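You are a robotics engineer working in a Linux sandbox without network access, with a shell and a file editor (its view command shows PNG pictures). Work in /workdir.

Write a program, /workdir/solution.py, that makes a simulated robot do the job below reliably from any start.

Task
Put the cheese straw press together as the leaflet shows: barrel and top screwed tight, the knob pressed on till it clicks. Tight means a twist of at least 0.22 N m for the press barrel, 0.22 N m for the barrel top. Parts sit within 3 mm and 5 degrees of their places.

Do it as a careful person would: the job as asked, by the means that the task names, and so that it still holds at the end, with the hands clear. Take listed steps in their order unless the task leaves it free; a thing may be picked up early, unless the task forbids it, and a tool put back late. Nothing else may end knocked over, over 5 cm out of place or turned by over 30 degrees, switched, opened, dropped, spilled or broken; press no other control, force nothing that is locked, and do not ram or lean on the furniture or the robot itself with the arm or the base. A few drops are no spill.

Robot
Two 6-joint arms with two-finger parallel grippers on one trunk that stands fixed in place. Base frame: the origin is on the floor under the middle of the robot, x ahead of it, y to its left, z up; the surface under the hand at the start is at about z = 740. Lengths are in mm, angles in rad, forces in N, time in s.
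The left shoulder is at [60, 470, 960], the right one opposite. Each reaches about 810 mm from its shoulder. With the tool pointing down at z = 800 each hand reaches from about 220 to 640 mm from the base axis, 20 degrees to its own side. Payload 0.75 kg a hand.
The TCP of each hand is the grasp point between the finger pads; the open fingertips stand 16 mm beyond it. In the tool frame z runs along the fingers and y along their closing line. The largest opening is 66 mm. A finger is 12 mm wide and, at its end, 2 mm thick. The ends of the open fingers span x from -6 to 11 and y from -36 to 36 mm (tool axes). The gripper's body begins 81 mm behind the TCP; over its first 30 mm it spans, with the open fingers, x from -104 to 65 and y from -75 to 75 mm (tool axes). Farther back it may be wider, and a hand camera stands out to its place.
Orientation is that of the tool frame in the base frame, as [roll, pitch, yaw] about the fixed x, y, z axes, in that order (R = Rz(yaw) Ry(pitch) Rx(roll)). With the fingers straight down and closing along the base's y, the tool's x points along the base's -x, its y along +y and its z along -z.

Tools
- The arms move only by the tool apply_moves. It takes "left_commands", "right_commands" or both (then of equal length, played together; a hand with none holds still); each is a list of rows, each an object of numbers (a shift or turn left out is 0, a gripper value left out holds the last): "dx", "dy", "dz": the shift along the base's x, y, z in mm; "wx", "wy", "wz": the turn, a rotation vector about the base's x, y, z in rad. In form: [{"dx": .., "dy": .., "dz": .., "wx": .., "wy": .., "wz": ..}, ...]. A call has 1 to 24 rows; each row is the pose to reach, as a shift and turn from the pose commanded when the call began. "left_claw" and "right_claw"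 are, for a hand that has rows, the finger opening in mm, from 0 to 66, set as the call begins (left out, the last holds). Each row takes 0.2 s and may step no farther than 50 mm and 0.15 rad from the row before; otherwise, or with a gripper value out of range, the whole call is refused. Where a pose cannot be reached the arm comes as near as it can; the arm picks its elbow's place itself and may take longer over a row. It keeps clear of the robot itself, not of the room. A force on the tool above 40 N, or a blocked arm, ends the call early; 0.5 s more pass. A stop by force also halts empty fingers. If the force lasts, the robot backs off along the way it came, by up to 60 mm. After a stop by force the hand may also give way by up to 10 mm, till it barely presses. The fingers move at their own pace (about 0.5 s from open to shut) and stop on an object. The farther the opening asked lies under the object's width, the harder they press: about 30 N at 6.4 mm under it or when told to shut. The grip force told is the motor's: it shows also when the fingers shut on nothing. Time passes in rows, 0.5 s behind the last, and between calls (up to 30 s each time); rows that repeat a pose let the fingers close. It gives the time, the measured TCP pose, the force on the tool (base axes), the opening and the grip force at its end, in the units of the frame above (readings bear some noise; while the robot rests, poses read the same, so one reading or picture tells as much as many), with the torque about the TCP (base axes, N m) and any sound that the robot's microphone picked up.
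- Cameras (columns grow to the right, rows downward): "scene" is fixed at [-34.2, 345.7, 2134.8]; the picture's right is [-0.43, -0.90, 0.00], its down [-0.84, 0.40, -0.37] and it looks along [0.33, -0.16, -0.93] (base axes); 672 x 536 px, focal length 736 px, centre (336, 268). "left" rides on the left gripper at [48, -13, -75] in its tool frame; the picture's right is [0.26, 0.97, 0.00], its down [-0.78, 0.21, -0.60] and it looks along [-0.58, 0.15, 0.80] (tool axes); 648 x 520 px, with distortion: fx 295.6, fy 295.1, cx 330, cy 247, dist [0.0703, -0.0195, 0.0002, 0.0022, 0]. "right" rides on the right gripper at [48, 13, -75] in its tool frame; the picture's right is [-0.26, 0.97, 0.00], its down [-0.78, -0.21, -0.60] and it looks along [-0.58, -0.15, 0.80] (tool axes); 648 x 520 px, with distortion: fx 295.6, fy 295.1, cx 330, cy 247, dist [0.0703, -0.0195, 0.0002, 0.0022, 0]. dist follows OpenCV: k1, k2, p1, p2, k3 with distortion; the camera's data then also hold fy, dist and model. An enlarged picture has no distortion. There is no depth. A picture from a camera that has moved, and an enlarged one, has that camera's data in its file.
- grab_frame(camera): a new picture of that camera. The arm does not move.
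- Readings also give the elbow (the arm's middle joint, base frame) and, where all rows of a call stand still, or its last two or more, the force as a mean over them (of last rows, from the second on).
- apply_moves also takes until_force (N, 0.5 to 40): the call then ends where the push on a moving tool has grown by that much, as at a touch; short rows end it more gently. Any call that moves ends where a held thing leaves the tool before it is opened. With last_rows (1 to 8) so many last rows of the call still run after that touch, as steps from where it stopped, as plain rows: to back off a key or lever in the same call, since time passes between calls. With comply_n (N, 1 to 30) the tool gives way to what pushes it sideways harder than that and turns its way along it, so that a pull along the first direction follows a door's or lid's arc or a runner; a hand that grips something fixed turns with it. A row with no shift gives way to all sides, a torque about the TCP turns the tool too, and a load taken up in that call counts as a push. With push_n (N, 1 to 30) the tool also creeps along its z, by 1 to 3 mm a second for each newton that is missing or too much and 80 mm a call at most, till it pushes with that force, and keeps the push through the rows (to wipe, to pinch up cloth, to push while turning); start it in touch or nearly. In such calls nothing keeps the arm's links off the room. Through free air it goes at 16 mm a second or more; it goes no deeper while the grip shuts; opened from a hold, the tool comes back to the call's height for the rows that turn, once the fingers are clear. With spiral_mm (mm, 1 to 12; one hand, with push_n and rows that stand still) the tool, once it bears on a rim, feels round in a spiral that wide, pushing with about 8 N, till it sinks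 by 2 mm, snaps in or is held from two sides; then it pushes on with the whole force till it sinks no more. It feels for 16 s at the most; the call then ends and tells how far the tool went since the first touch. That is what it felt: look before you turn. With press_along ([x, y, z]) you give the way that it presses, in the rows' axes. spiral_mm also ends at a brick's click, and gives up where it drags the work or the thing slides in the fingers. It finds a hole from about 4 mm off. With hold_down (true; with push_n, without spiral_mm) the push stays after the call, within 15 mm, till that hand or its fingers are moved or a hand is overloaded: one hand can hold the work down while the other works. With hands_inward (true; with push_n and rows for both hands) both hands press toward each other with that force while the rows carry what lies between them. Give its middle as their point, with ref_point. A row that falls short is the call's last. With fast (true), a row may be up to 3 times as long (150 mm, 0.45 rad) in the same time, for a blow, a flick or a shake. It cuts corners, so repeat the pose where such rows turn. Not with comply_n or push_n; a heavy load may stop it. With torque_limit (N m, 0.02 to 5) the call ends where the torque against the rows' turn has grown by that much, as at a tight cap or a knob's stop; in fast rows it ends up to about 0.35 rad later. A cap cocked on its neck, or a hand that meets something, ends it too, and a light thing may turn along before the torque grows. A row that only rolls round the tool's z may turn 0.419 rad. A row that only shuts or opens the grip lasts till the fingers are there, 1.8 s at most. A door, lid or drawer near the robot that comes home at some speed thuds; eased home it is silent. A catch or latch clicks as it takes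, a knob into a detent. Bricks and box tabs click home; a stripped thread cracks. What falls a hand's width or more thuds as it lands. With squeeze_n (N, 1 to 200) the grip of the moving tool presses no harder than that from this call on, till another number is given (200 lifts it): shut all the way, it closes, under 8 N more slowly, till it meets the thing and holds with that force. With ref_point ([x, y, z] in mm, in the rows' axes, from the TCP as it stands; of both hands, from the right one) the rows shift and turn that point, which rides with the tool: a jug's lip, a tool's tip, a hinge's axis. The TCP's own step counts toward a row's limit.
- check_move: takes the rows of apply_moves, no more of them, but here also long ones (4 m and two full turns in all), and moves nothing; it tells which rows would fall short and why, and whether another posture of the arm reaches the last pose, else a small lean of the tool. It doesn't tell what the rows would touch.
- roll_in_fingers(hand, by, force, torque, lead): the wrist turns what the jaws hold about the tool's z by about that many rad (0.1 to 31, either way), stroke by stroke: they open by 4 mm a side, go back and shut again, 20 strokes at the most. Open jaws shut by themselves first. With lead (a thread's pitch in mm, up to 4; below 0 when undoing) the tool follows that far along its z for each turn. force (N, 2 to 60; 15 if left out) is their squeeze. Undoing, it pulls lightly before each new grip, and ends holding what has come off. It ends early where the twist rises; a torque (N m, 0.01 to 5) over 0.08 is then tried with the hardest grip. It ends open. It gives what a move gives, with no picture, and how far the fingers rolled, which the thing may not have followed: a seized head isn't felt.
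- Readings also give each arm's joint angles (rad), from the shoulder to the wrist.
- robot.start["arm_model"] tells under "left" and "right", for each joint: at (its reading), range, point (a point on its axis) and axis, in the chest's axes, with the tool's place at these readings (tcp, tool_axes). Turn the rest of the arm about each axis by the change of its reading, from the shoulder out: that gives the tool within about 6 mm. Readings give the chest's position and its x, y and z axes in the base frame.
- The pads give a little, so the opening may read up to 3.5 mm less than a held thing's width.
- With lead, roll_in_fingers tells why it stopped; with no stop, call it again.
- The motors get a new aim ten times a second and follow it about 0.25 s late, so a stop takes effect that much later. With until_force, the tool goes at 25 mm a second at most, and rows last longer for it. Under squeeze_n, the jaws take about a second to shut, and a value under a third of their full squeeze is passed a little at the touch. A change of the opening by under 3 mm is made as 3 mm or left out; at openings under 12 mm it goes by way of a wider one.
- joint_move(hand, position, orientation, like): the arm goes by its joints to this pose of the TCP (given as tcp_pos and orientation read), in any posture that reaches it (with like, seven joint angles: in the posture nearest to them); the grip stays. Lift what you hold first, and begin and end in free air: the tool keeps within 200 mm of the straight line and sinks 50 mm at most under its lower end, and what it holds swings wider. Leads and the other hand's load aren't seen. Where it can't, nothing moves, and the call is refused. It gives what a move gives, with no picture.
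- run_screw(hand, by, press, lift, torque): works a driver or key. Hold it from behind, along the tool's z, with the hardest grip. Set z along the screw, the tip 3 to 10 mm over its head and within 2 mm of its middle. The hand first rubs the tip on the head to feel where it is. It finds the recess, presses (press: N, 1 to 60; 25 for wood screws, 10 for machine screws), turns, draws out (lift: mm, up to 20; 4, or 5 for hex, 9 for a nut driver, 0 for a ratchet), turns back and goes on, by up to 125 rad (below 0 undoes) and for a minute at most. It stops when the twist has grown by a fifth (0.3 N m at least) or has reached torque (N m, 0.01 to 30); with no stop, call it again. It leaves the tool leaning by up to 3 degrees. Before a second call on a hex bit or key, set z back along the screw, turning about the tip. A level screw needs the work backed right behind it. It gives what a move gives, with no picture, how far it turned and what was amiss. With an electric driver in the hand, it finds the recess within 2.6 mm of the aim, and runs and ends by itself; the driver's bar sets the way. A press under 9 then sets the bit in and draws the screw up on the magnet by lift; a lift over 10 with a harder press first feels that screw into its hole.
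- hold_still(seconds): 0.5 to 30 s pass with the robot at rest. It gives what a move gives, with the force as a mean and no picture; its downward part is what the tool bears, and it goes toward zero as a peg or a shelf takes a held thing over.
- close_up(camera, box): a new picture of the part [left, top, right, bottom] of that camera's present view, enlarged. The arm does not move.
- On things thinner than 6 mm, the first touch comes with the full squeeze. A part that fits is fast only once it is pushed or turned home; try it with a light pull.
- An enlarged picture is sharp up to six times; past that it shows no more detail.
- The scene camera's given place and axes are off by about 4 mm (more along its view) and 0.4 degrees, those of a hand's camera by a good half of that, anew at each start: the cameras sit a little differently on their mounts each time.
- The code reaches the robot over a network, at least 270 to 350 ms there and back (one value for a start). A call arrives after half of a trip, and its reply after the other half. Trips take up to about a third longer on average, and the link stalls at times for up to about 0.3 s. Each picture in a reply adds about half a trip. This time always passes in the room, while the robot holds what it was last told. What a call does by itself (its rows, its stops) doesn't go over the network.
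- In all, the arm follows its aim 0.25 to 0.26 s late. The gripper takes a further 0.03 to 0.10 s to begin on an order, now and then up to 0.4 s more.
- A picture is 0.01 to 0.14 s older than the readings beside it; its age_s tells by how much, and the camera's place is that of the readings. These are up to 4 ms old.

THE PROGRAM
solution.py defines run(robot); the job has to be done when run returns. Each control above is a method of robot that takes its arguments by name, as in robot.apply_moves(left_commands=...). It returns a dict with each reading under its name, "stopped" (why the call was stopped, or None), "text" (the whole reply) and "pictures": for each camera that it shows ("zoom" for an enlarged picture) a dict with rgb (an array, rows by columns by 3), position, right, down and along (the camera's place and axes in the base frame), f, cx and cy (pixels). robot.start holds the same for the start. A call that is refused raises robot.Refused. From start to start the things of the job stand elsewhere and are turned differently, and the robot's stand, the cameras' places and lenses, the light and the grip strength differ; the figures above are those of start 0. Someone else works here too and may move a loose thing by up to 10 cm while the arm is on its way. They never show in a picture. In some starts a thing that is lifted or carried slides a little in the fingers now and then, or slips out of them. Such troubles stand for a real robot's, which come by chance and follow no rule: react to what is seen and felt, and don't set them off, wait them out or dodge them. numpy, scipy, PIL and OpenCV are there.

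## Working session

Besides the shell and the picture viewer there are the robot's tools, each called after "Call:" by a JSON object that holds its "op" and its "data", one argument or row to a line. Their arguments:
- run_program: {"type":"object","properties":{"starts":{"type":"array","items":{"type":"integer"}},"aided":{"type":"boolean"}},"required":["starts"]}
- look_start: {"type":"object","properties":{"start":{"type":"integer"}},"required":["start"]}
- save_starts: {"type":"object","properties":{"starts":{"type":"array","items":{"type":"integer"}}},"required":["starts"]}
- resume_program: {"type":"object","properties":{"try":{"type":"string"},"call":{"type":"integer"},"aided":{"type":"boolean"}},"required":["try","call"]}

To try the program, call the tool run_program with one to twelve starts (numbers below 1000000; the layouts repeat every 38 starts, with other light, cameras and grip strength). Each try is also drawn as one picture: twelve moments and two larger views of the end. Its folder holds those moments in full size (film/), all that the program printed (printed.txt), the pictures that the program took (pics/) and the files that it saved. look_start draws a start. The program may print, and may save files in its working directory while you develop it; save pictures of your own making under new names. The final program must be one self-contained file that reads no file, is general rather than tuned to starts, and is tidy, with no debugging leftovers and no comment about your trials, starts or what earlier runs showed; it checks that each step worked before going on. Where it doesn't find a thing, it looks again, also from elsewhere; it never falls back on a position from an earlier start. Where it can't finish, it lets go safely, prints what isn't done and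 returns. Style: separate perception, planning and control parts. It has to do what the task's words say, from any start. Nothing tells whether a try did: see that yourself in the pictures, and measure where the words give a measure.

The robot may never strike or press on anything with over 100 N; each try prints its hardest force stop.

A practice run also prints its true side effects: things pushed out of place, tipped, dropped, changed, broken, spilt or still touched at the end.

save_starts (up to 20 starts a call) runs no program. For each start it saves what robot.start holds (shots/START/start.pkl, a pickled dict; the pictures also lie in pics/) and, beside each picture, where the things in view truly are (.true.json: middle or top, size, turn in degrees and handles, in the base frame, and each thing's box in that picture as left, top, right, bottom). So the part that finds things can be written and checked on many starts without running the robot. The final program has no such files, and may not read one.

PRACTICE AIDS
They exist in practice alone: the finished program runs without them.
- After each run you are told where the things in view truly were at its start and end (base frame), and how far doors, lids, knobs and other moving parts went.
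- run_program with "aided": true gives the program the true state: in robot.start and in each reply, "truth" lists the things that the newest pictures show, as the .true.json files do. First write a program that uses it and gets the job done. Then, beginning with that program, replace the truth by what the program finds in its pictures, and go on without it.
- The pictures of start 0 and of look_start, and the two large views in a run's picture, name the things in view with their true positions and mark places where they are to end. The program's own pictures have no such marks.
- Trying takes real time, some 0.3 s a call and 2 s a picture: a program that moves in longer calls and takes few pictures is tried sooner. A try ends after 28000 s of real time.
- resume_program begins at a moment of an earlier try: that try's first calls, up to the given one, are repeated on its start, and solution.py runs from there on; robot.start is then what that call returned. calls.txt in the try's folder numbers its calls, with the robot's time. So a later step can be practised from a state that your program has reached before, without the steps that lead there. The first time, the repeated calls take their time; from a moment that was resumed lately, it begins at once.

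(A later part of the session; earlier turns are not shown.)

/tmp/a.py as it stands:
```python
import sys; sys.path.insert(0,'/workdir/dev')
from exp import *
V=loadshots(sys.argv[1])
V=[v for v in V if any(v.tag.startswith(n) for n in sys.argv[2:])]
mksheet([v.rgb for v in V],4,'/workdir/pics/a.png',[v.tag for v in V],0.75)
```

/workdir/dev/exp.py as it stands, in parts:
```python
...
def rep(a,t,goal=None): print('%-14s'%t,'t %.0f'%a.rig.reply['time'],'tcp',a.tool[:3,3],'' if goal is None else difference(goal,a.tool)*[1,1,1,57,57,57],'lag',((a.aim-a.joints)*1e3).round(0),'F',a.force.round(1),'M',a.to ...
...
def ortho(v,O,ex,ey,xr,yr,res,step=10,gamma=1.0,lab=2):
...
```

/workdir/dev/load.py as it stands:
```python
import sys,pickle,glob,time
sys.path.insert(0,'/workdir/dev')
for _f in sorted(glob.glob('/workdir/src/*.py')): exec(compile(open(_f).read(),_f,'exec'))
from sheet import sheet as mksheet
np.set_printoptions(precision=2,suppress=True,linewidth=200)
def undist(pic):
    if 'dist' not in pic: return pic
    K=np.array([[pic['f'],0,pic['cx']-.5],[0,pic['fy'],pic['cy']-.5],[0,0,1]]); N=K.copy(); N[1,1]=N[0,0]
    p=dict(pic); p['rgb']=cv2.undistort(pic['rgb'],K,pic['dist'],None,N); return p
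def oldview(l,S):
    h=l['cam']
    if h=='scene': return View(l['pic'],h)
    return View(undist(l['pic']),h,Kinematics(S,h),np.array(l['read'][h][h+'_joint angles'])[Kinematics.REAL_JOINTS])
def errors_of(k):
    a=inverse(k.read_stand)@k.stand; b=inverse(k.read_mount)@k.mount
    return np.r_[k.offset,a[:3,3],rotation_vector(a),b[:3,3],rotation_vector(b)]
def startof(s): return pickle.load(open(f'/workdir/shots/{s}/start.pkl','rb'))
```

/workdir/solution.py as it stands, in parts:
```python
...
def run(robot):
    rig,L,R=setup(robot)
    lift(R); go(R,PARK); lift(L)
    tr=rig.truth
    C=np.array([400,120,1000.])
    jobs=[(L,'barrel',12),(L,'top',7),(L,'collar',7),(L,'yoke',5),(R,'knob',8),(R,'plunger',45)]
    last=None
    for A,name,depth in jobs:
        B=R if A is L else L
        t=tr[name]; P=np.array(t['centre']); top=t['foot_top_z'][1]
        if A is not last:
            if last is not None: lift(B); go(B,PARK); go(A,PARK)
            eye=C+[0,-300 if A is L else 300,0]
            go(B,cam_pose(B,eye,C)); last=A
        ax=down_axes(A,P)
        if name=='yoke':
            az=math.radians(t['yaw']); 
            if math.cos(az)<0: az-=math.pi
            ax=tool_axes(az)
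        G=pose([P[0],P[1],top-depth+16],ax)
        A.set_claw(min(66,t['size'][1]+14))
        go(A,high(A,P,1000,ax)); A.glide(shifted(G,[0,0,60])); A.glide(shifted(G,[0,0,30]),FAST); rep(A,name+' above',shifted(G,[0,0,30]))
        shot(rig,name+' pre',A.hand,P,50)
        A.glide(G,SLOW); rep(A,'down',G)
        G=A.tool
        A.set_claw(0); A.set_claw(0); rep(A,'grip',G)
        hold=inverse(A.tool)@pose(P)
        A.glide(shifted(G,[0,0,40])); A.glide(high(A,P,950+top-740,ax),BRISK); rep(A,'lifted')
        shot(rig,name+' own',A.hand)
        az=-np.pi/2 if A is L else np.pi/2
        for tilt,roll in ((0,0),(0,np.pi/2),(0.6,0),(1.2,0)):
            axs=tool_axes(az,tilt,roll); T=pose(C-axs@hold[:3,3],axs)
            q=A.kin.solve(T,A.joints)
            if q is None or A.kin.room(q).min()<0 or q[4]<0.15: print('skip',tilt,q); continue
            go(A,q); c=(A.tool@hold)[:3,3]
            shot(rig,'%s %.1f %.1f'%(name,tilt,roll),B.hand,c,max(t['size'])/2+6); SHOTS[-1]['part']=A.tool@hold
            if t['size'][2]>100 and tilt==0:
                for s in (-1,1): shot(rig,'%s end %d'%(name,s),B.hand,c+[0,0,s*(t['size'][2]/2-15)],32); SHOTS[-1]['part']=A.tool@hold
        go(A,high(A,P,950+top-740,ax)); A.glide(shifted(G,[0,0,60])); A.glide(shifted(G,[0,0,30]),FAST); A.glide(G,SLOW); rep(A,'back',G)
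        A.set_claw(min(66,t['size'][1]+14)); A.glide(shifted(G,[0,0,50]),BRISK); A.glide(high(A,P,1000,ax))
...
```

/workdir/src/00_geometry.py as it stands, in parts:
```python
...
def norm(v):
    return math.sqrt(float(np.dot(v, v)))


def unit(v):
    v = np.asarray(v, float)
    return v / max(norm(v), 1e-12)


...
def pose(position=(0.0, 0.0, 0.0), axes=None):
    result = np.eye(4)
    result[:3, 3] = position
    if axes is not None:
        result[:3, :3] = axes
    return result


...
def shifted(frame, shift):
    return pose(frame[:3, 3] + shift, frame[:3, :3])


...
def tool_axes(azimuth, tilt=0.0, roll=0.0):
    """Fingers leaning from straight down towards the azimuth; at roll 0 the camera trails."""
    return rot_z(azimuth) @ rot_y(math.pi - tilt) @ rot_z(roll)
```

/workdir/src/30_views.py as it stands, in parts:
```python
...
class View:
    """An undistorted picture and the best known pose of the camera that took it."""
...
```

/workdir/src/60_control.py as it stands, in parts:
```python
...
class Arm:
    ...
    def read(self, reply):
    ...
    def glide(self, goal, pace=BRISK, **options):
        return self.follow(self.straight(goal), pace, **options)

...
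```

Call:
{"op": "run_program", "data": {
  "starts": [0],
  "aided": true
}}

```text
start 0: the program crashed; ended at 265 s after 121 calls; force stops 0; side effects: none; picture: runs/012_start0/film.png
truly, at the start (base frame, mm): press foot ring middle [461.0, 154.0, 758.0], turned -87.0 degrees; star die middle [545.0, 423.0, 756.0], turned -83.0 degrees; plunger middle [382.0, -104.0, 832.0], turned -62.0 degrees; finger yoke middle [393.0, 593.0, 755.0], turned 165.0 degrees; stop collar middle [383.0, 134.0, 749.0], turned -165.0 degrees; press barrel middle [573.0, 252.0, 795.0], turned -56.0 degrees; barrel top middle [392.0, 252.0, 748.0], turned 139.0 degrees; palm knob middle [569.0, -10.0, 765.0], turned -165.0 degrees; maple board middle [450.0, -100.0, 745.0], turned -92.0 degrees; maple board middle [459.0, 514.0, 745.0], turned -74.0 degrees; leaflet middle [800.0, 235.0, 873.0], turned -81.0 degrees
truly, at the end (base frame, mm): press foot ring middle [461.0, 154.0, 758.0], turned -87.0 degrees; star die middle [545.0, 423.0, 756.0], turned -83.0 degrees; plunger middle [382.0, -104.0, 832.0], turned -62.0 degrees; finger yoke middle [393.0, 592.0, 755.0], turned 165.0 degrees; stop collar middle [320.0, 189.0, 749.0], turned -175.0 degrees; press barrel middle [573.0, 253.0, 795.0], turned -56.0 degrees; barrel top middle [393.0, 254.0, 748.0], turned 139.0 degrees; palm knob middle [569.0, -10.0, 765.0], turned -165.0 degrees; maple board middle [450.0, -100.0, 745.0], turned -92.0 degrees; maple board middle [459.0, 514.0, 745.0], turned -74.0 degrees; leaflet middle [800.0, 235.0, 873.0], turned -81.0 degrees
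bove   t 135 tcp [382.64 134.41 796.18] [-0.36  0.41 -0.82 -0.17 -0.09  0.08] lag [-3. -3. -3. -1.  4.  5.] F [ 0.4 -0.7  1.4] M [0.05 0.06 0.01] open 39.0 0.0  
down           t 138 tcp [382.33 135.15 765.67] [-0.67  1.15 -1.33  0.22  0.29  0.12] lag [ 1. -5. -6. -1. -2. -0.] F [-2.   2.1  2.1] M [0.09 0.08 0.  ] open 39.0 0.1  
grip           t 141 tcp [382.65 135.35 765.99] [ 0.32  0.2   0.32  0.12 -0.    0.03] lag [  0. -24.  -4.   0.  -0.   0.] F [-0.9  1.3 -0.9] M [-0.07 -0.08 -0.02] open 0.0 23.6  
lifted         t 146 tcp [382.81 134.31 967.89]  lag [ -2. -40. -13.   1.   6.  -6.] F [ 0.2 -0.2 -2.7] M [-0.12 -0.07  0.04] open 0.0 23.0  
back           t 174 tcp [381.31 136.15 764.12] [-1.02  0.99 -1.55  0.43  0.3  -0.42] lag [-3. -7.  2.  2. -4. -1.] F [-0.8  0.6  1.7] M [0.08 0.1  0.  ] open 0.0 23.7  
yoke above     t 191 tcp [392.33 592.48 801.57] [-0.67 -0.52  0.57  0.04 -0.07 -0.05] lag [-3. -1. -2.  0. -1. -0.] F [1.1 0.2 2. ] M [-0.04  0.1   0.08] open 66.0 0.0  
down           t 194 tcp [392.84 592.73 770.01] [-0.16 -0.27 -0.99 -0.14  0.09  0.12] lag [ 0. -5.  1. -2. -2.  0.] F [-0.3 -0.4  2. ] M [-0.01  0.09 -0.04] open 66.0 0.0  
grip           t 197 tcp [393.32 593.11 770.1 ] [ 0.48  0.38  0.1   0.03 -0.13  0.03] lag [  1. -19.  -5.  -0.   2.   0.] F [-0.1 -0.3 -0.2] M [ 0.06 -0.02 -0.02] open 58.9 29.7  
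lifted         t 203 tcp [392.4  593.65 968.6 ]  lag [  2. -32. -12.  -1.   6.  -1.] F [ 0.2  0.2 -3.3] M [ 0.05 -0.11  0.01] open 58.9 30.4  
back           t 232 tcp [393.17 592.02 770.27] [ 0.33 -0.71  0.26 -0.12 -0.1  -0.07] lag [ 2. -3.  0. -5. -2.  8.] F [0.4 0.7 1.7] M [-0.02  0.08  0.  ] open 58.9 29.9  
Traceback (most recent call last):
  File "solution.py", line 30, in run
    go(A,high(A,P,1000,ax)); A.glide(shifted(G,[0,0,60])); A.glide(shifted(G,[0,0,30]),FAST); rep(A,name+' above',shifted(G,[0,0,30]))
                             ~~~~~~~^^^^^^^^^^^^^^^^^^^^^
  File "/workdir/src/60_control.py", line 129, in glide
    return self.follow(self.straight(goal), pace, **options)
                       ~~~~~~~~~~~~~^^^^^^
  File "/workdir/src/60_control.py", line 124, in straight
    raise Trouble("the %s hand cannot go straight on from here" % self.hand)
load.Trouble: the right hand cannot go straight on from here
```

View /workdir/pics/a.png

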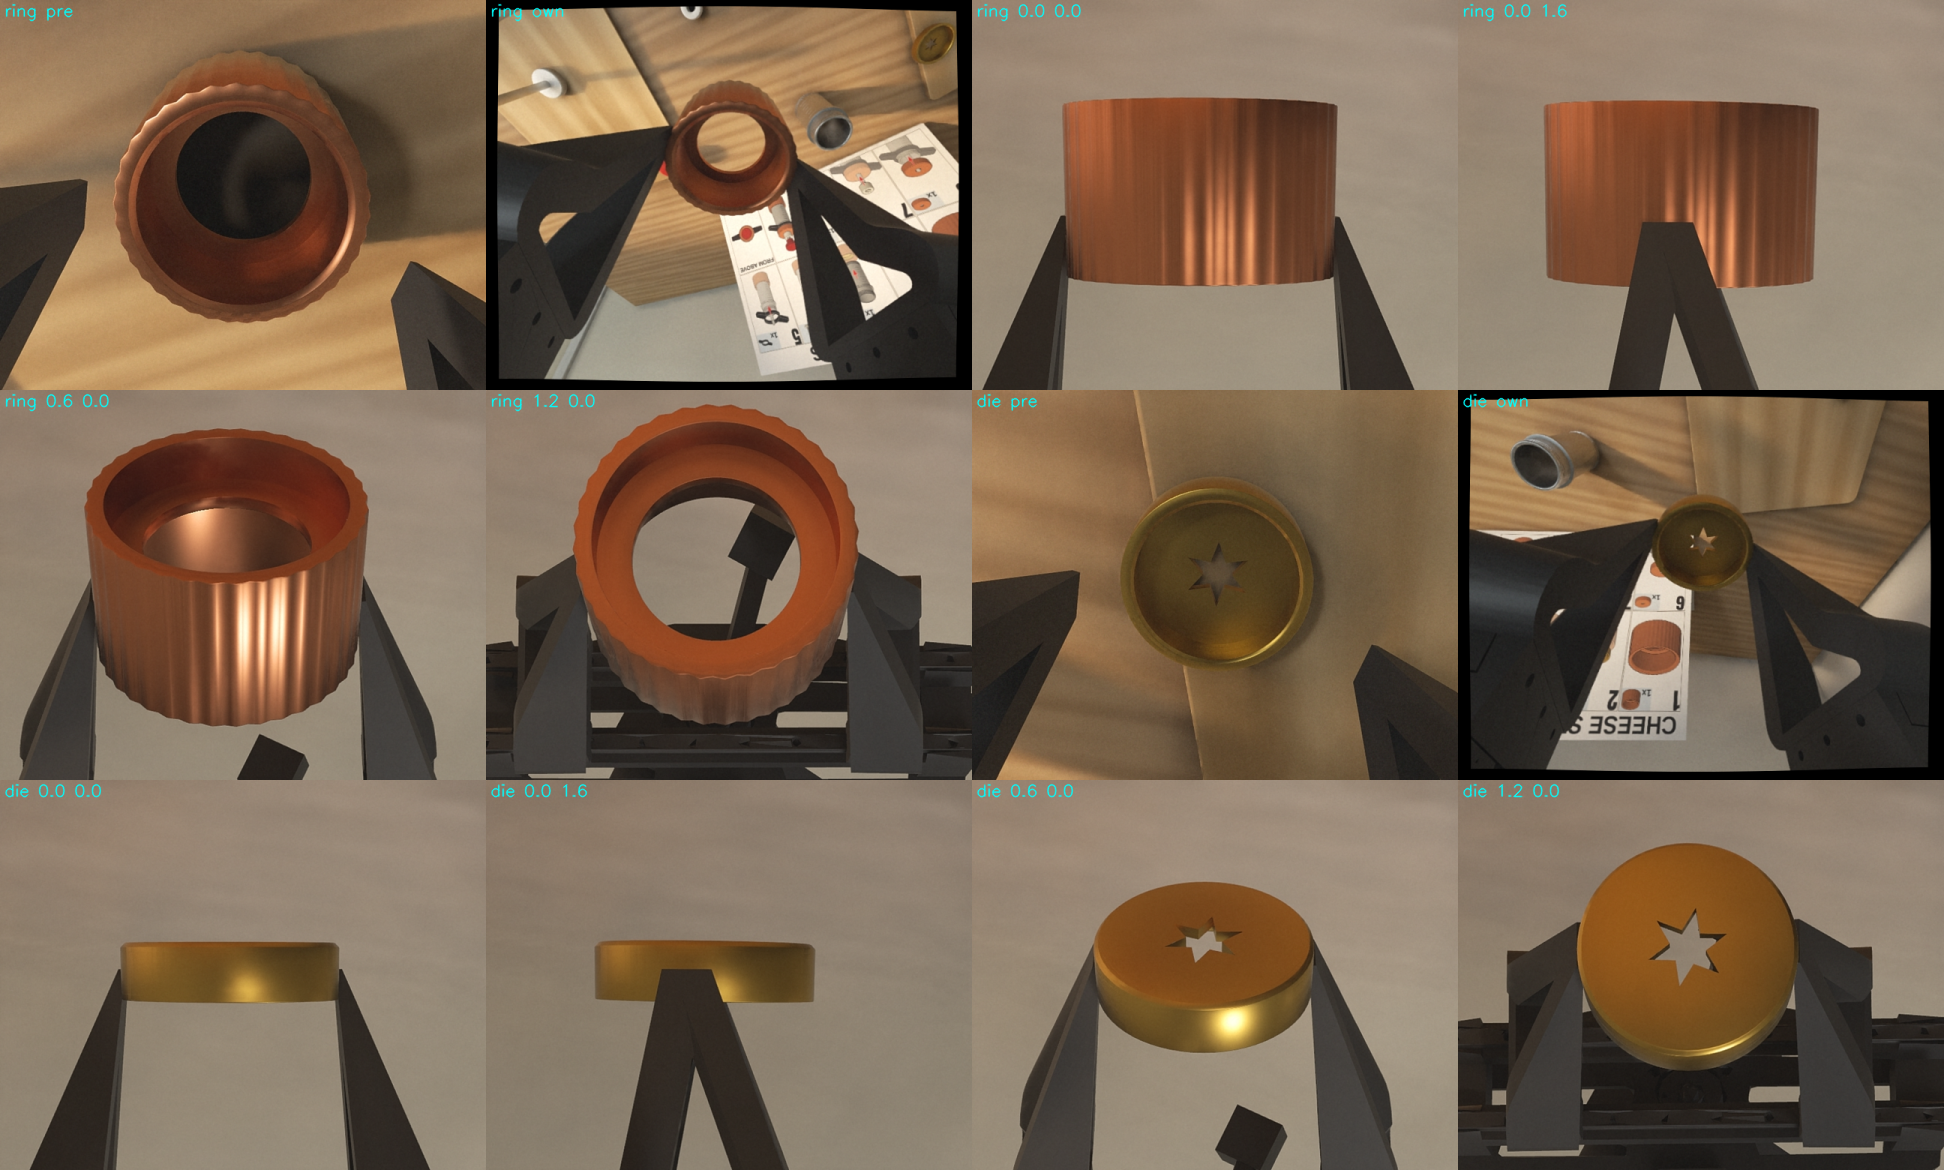

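```bash
cd /workdir; python - <<'E'
s=open('solution.py').read()
s=s.replace("(L,'barrel',12),(L,'top',7),(L,'collar',7),(L,'yoke',5),","(L,'collar',7),")
s=s.replace("        G=pose([P[0],P[1],top-depth+16],ax)\n","""        if name=='knob': d=P-A.kin.shoulder; ax=tool_axes(math.atan2(d[1],d[0]),0.65)
        G=pose(np.array([P[0],P[1],top-depth])-ax@[2.5,0,16 if name!='knob' else 10],ax)
""")
s=s.replace("        A.glide(G,SLOW); rep(A,'down',G)\n","""        rr=robot.grab_frame(camera=A.hand); P2=[np.array(x['centre']) for x in rr['truth'] if x['name'].endswith(name)][0]
        if norm(P2-P)>3: G=shifted(G,P2-P); P=P2; A.glide(shifted(G,[0,0,30])); print('moved')
        A.glide(G,SLOW); rep(A,'down',G)
""")
s=s.replace("axs=tool_axes(az,tilt,roll);","axs=tool_axes(az,tilt+(0.65 if name=='knob' else 0),roll if name!='knob' else 0);")
open('solution.py','w').write(s)
E
python /tmp/a.py runs/012_start0/shots.pkl barrel top yoke
```

```text
(no output)
```

Call:
{"op": "run_program", "data": {
  "starts": [0],
  "aided": true
}}

```text
start 0: the program ran to its end; ended at 186 s after 84 calls; force stops 0; side effects: none; picture: runs/013_start0/film.png
truly, at the start (base frame, mm): press foot ring middle [461.0, 154.0, 758.0], turned -87.0 degrees; star die middle [545.0, 423.0, 756.0], turned -83.0 degrees; plunger middle [382.0, -104.0, 832.0], turned -62.0 degrees; finger yoke middle [393.0, 593.0, 755.0], turned 165.0 degrees; stop collar middle [383.0, 134.0, 749.0], turned -165.0 degrees; press barrel middle [573.0, 252.0, 795.0], turned -56.0 degrees; barrel top middle [392.0, 252.0, 748.0], turned 139.0 degrees; palm knob middle [569.0, -10.0, 765.0], turned -165.0 degrees; maple board middle [450.0, -100.0, 745.0], turned -92.0 degrees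; maple board middle [459.0, 514.0, 745.0], turned -74.0 degrees; leaflet middle [800.0, 235.0, 873.0], turned -81.0 degrees
truly, at the end (base frame, mm): press foot ring middle [461.0, 154.0, 758.0], turned -87.0 degrees; plunger middle [382.0, -105.0, 832.0], turned -62.0 degrees; finger yoke middle [393.0, 593.0, 755.0], turned 165.0 degrees; stop collar middle [384.0, 137.0, 749.0], turned -164.0 degrees; press barrel middle [573.0, 252.0, 795.0], turned -56.0 degrees; barrel top middle [392.0, 252.0, 748.0], turned 139.0 degrees; palm knob middle [568.0, -12.0, 765.0], turned -164.0 degrees; maple board middle [450.0, -100.0, 745.0], turned -92.0 degrees; maple board middle [459.0, 514.0, 745.0], turned -74.0 degrees; leaflet middle [800.0, 235.0, 873.0], turned -81.0 degrees
 0.  0. -2.  4.] F [ 0.6 -0.8  1.5] M [ 0.05  0.08 -0.05] open 39.0 0.0  
down           t 29 tcp [384.49 132.72 766.29] [-0.26  0.51 -0.71  0.04  0.01  0.01] lag [ 0. -3. -0.  0. -2. -0.] F [ 1.  -0.6  1.4] M [ 0.1   0.08 -0.04] open 39.0 0.0  
grip           t 32 tcp [384.43 132.63 767.37] [-0.06 -0.09  1.08  0.1   0.13 -0.04] lag [ -0. -23.  -4.  -0.   1.  -0.] F [-2.9  2.1  0.7] M [-0.08 -0.06  0.  ] open 24.6 29.6  
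lifted         t 37 tcp [383.44 134.65 968.48]  lag [ -1. -41. -13.  -3.   5.   1.] F [ 0.  -0.6 -2.6] M [-0.1  -0.03 -0.03] open 24.6 30.1  
back           t 65 tcp [384.28 133.56 766.35] [-0.21  0.85  0.07  0.06 -0.18 -0.14] lag [-0. -2. -2.  3. -1. -0.] F [ 0.8 -0.3  1.8] M [0.07 0.08 0.02] open 24.6 29.9  
knob above     t 106 tcp [565.49 -13.58 810.93] [-0.49 -0.86 -0.54 -0.29  0.22  0.18] lag [  1.  -5.   0.   1. -10.   7.] F [0.5 0.1 1.4] M [-0.09  0.08  0.04] open 54.0 0.1  
down           t 109 tcp [565.99 -13.8  781.01] [ 0.01 -1.08 -0.46 -0.45 -0.08  0.28] lag [  0.  -5. -11.   0. -10.   6.] F [-5.8 -4.8  1.7] M [-0.1   0.1  -0.01] open 54.0 0.1  
grip           t 112 tcp [566.4  -13.32 782.1 ] [ 0.41  0.48  1.09  0.06 -0.14  0.07] lag [ -0. -28.  -5.  -0.  -4.  -0.] F [-2.1 -2.1  0.2] M [ 0.07 -0.08 -0.01] open 38.6 30.1  
lifted         t 117 tcp [569.1   -9.77 988.57]  lag [ -0.  -5. -10.   1.   1.   6.] F [-7.6 -7.2 -2.4] M [ 0.07 -0.07 -0.01] open 38.6 30.0  
skip 0 None
skip 0 None
back           t 137 tcp [564.97 -14.11 782.  ] [-1.02 -0.31  0.99 -0.11  0.42  0.13] lag [  1.  -3. -11. -11. -13.  10.] F [-6.  -5.3  2.9] M [-0.1   0.05  0.  ] open 38.6 30.3  
plunger above  t 151 tcp [ 383.48 -102.62  915.53] [-0.17 -0.5   0.53 -0.12 -0.18 -0.18] lag [-1. -2.  1.  6. -2. -8.] F [0.9 0.4 1.8] M [-0.08  0.07  0.01] open 53.6 0.0  
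down           t 155 tcp [ 383.86 -101.95  885.6 ] [ 0.2   0.18  0.6  -0.06 -0.16 -0.19] lag [-1. -2.  3.  6. -2. -8.] F [0.6 0.6 2.2] M [-0.11  0.06  0.  ] open 53.6 0.0  
grip           t 157 tcp [ 383.56 -101.63  885.47] [-0.3   0.32 -0.13  0.1   0.06 -0.01] lag [  0. -24.  -6.  -0.   1.   0.] F [1.8 2.7 0.1] M [-0.04  0.07 -0.03] open 8.7 29.9  
lifted         t 163 tcp [ 371.63 -114.08 1123.45]  lag [ -1.  -3. -11.  -1.   4.  -3.] F [-5.8 -6.7 -5.9] M [ 0.14 -0.06  0.04] open 8.7 29.6  
skip 0 None
skip 0 None
skip 0.6 None
back           t 180 tcp [ 383.81 -101.33  885.29] [-0.05  0.62 -0.31 -0.01  0.29 -0.11] lag [ 1. -7.  5. -7. -4. -0.] F [0.3 0.7 5.4] M [-0.12  0.08 -0.04] open 8.7 30.0
```

View /workdir/pics/a.png

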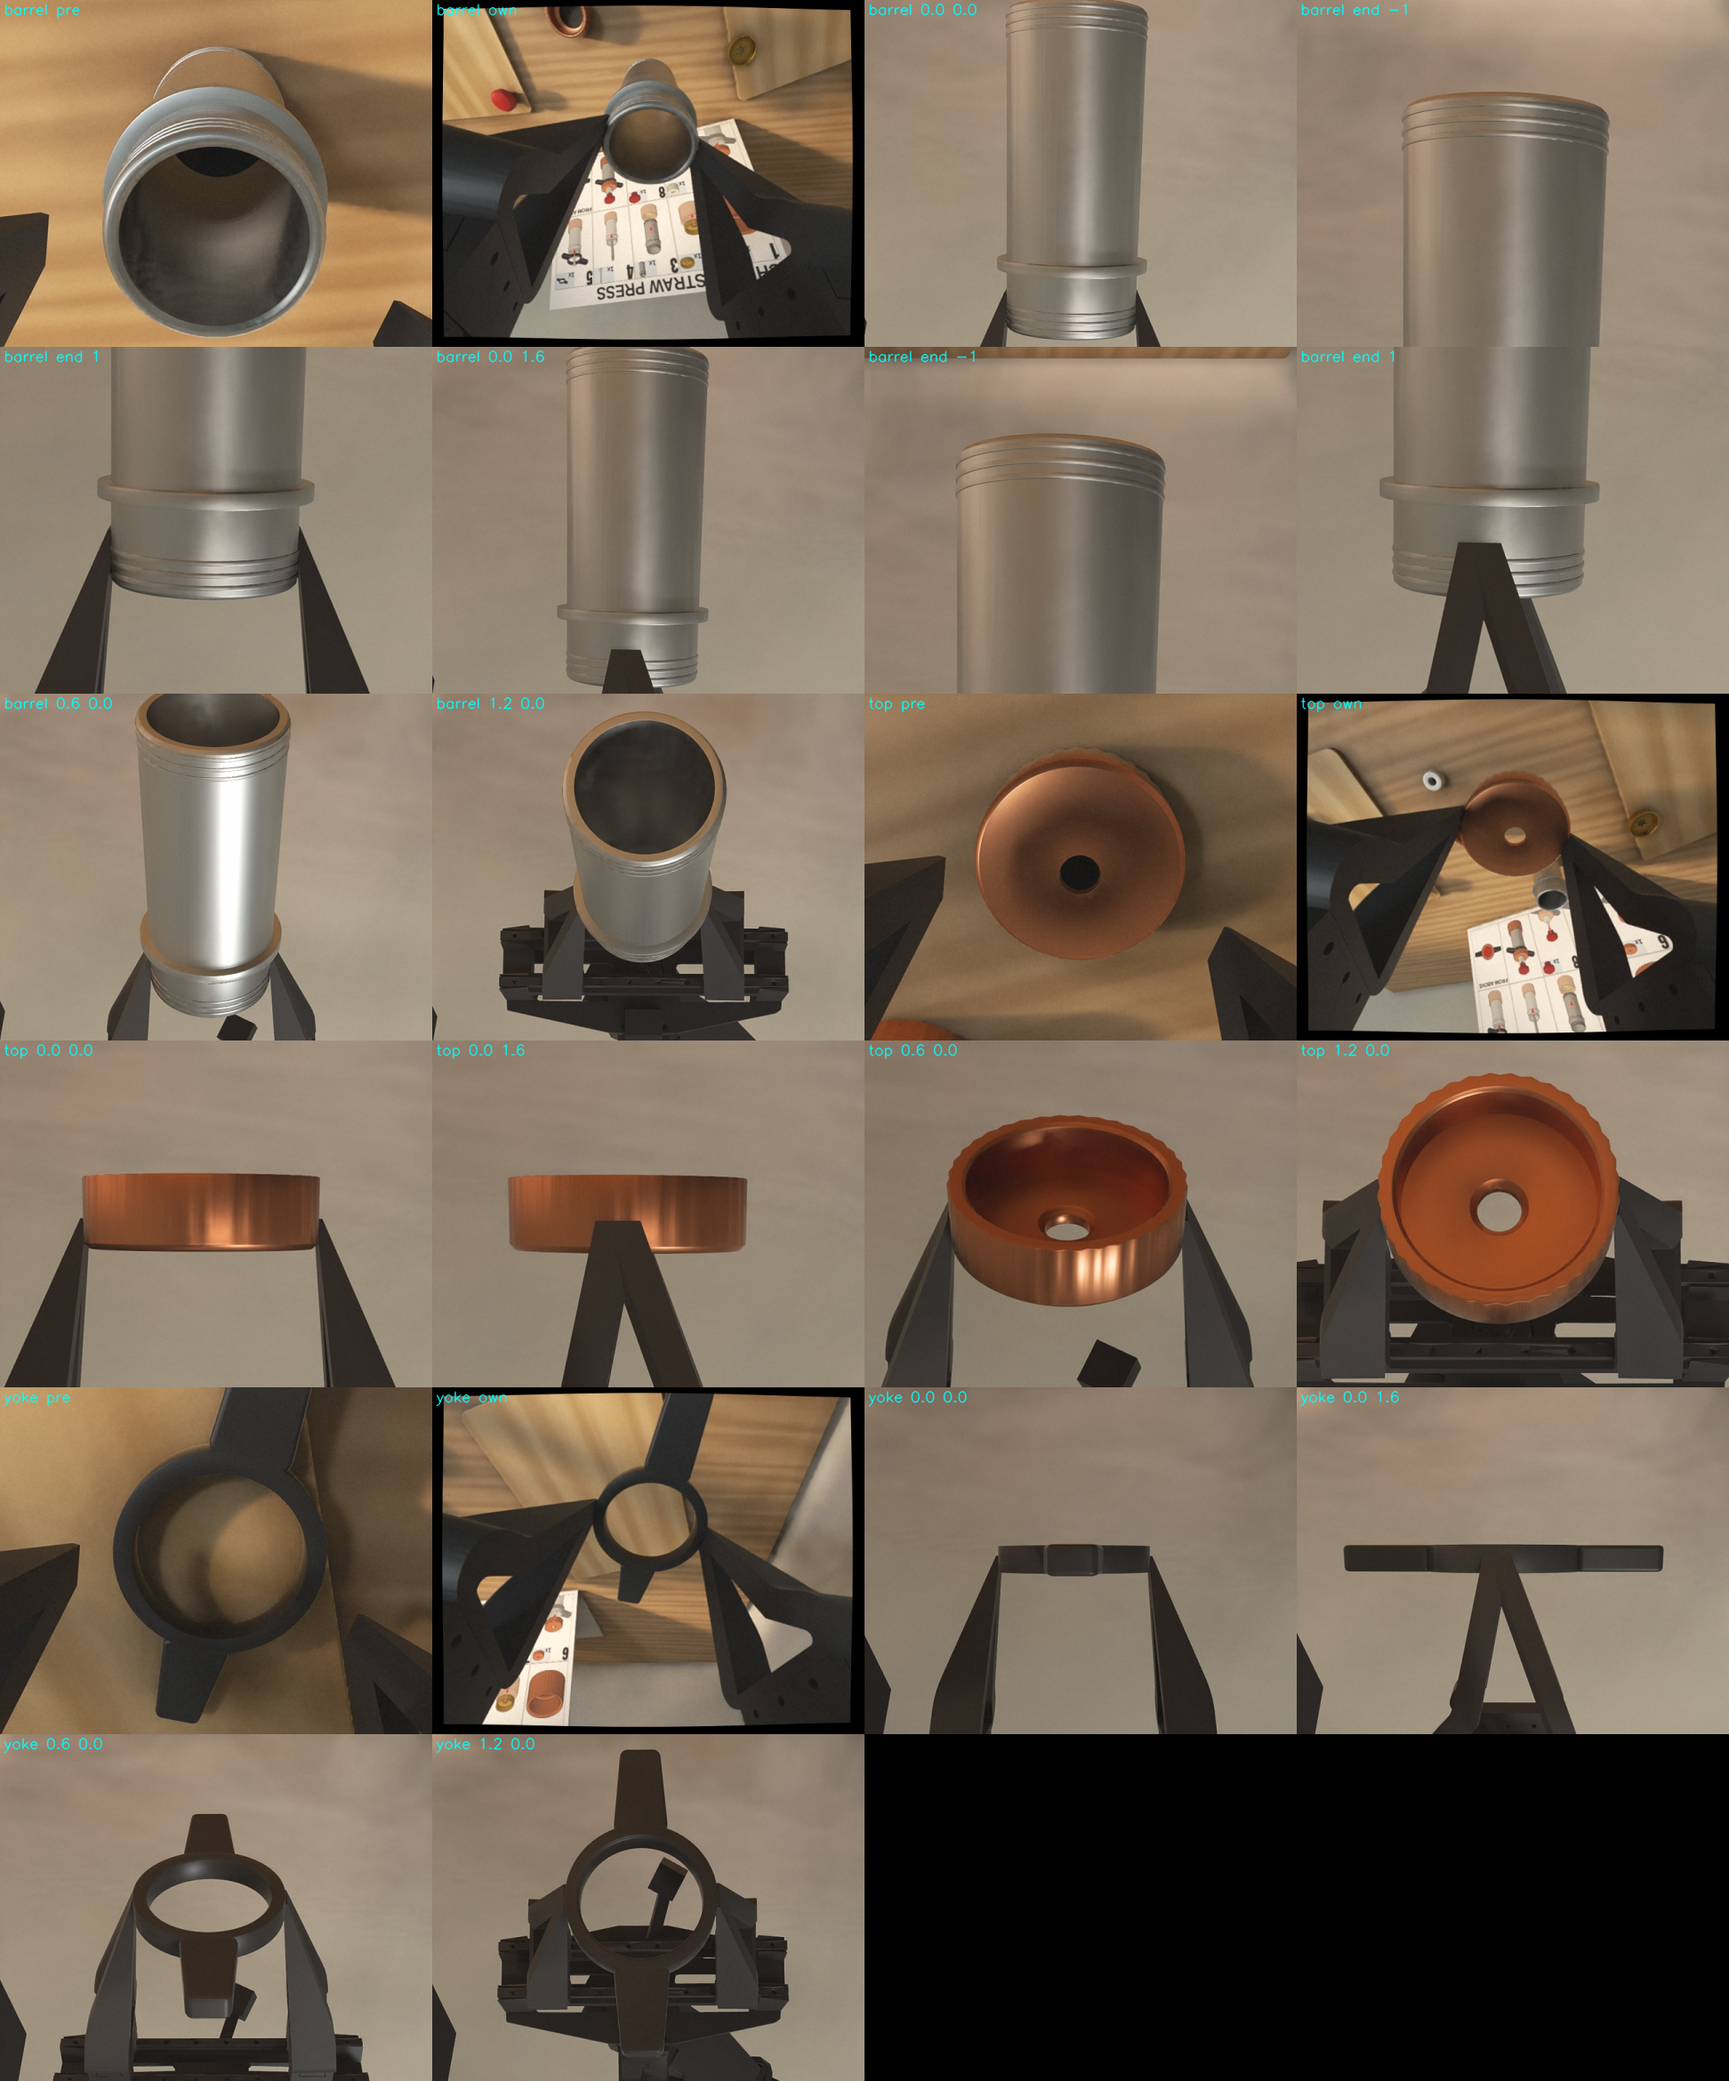

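```bash
cd /workdir; python /tmp/a.py runs/013_start0/shots.pkl collar knob plunger; cat > /tmp/b.py <<'E'
import sys; sys.path.insert(0,'/workdir/dev')
from exp import *
def side(v,xr,yr,res):
    P=v.part; ez=P[:3,2]; ex=unit(np.cross(ez,v.eye-P[:3,3]))
    return ortho(v,P[:3,3],ex,ez,xr,yr,res,step=2,lab=5)
def raw(p):
    out=[]
    for s in pickle.load(open(p,'rb')):
        v=View.__new__(View); v.__dict__.update(s['view']); v.tag=s['tag']; v.part=s.get('part'); out.append(v)
    return out
V=raw('runs/011_start0/shots.pkl')+raw('runs/012_start0/shots.pkl')+raw('runs/013_start0/shots.pkl')
if __name__=='__main__':
    g=lambda t,k=0:[v for v in V if v.tag==t][k]
    ims=[side(g('ring 0.0 0.0'),(-34,34),(-24,24),13),side(g('die 0.0 0.0'),(-34,34),(-24,24),13),side(g('top 0.0 0.0'),(-34,34),(-24,24),13),side(g('collar 0.0 0.0',-1),(-34,34),(-24,24),13),
     side(g('barrel end -1'),(-34,34),(-62,-14),13),side(g('barrel end 1'),(-34,34),(14,62),13)]
    mksheet(ims,2,'/workdir/pics/b.png')
E
python /tmp/b.py
```

```text
(no output)
```

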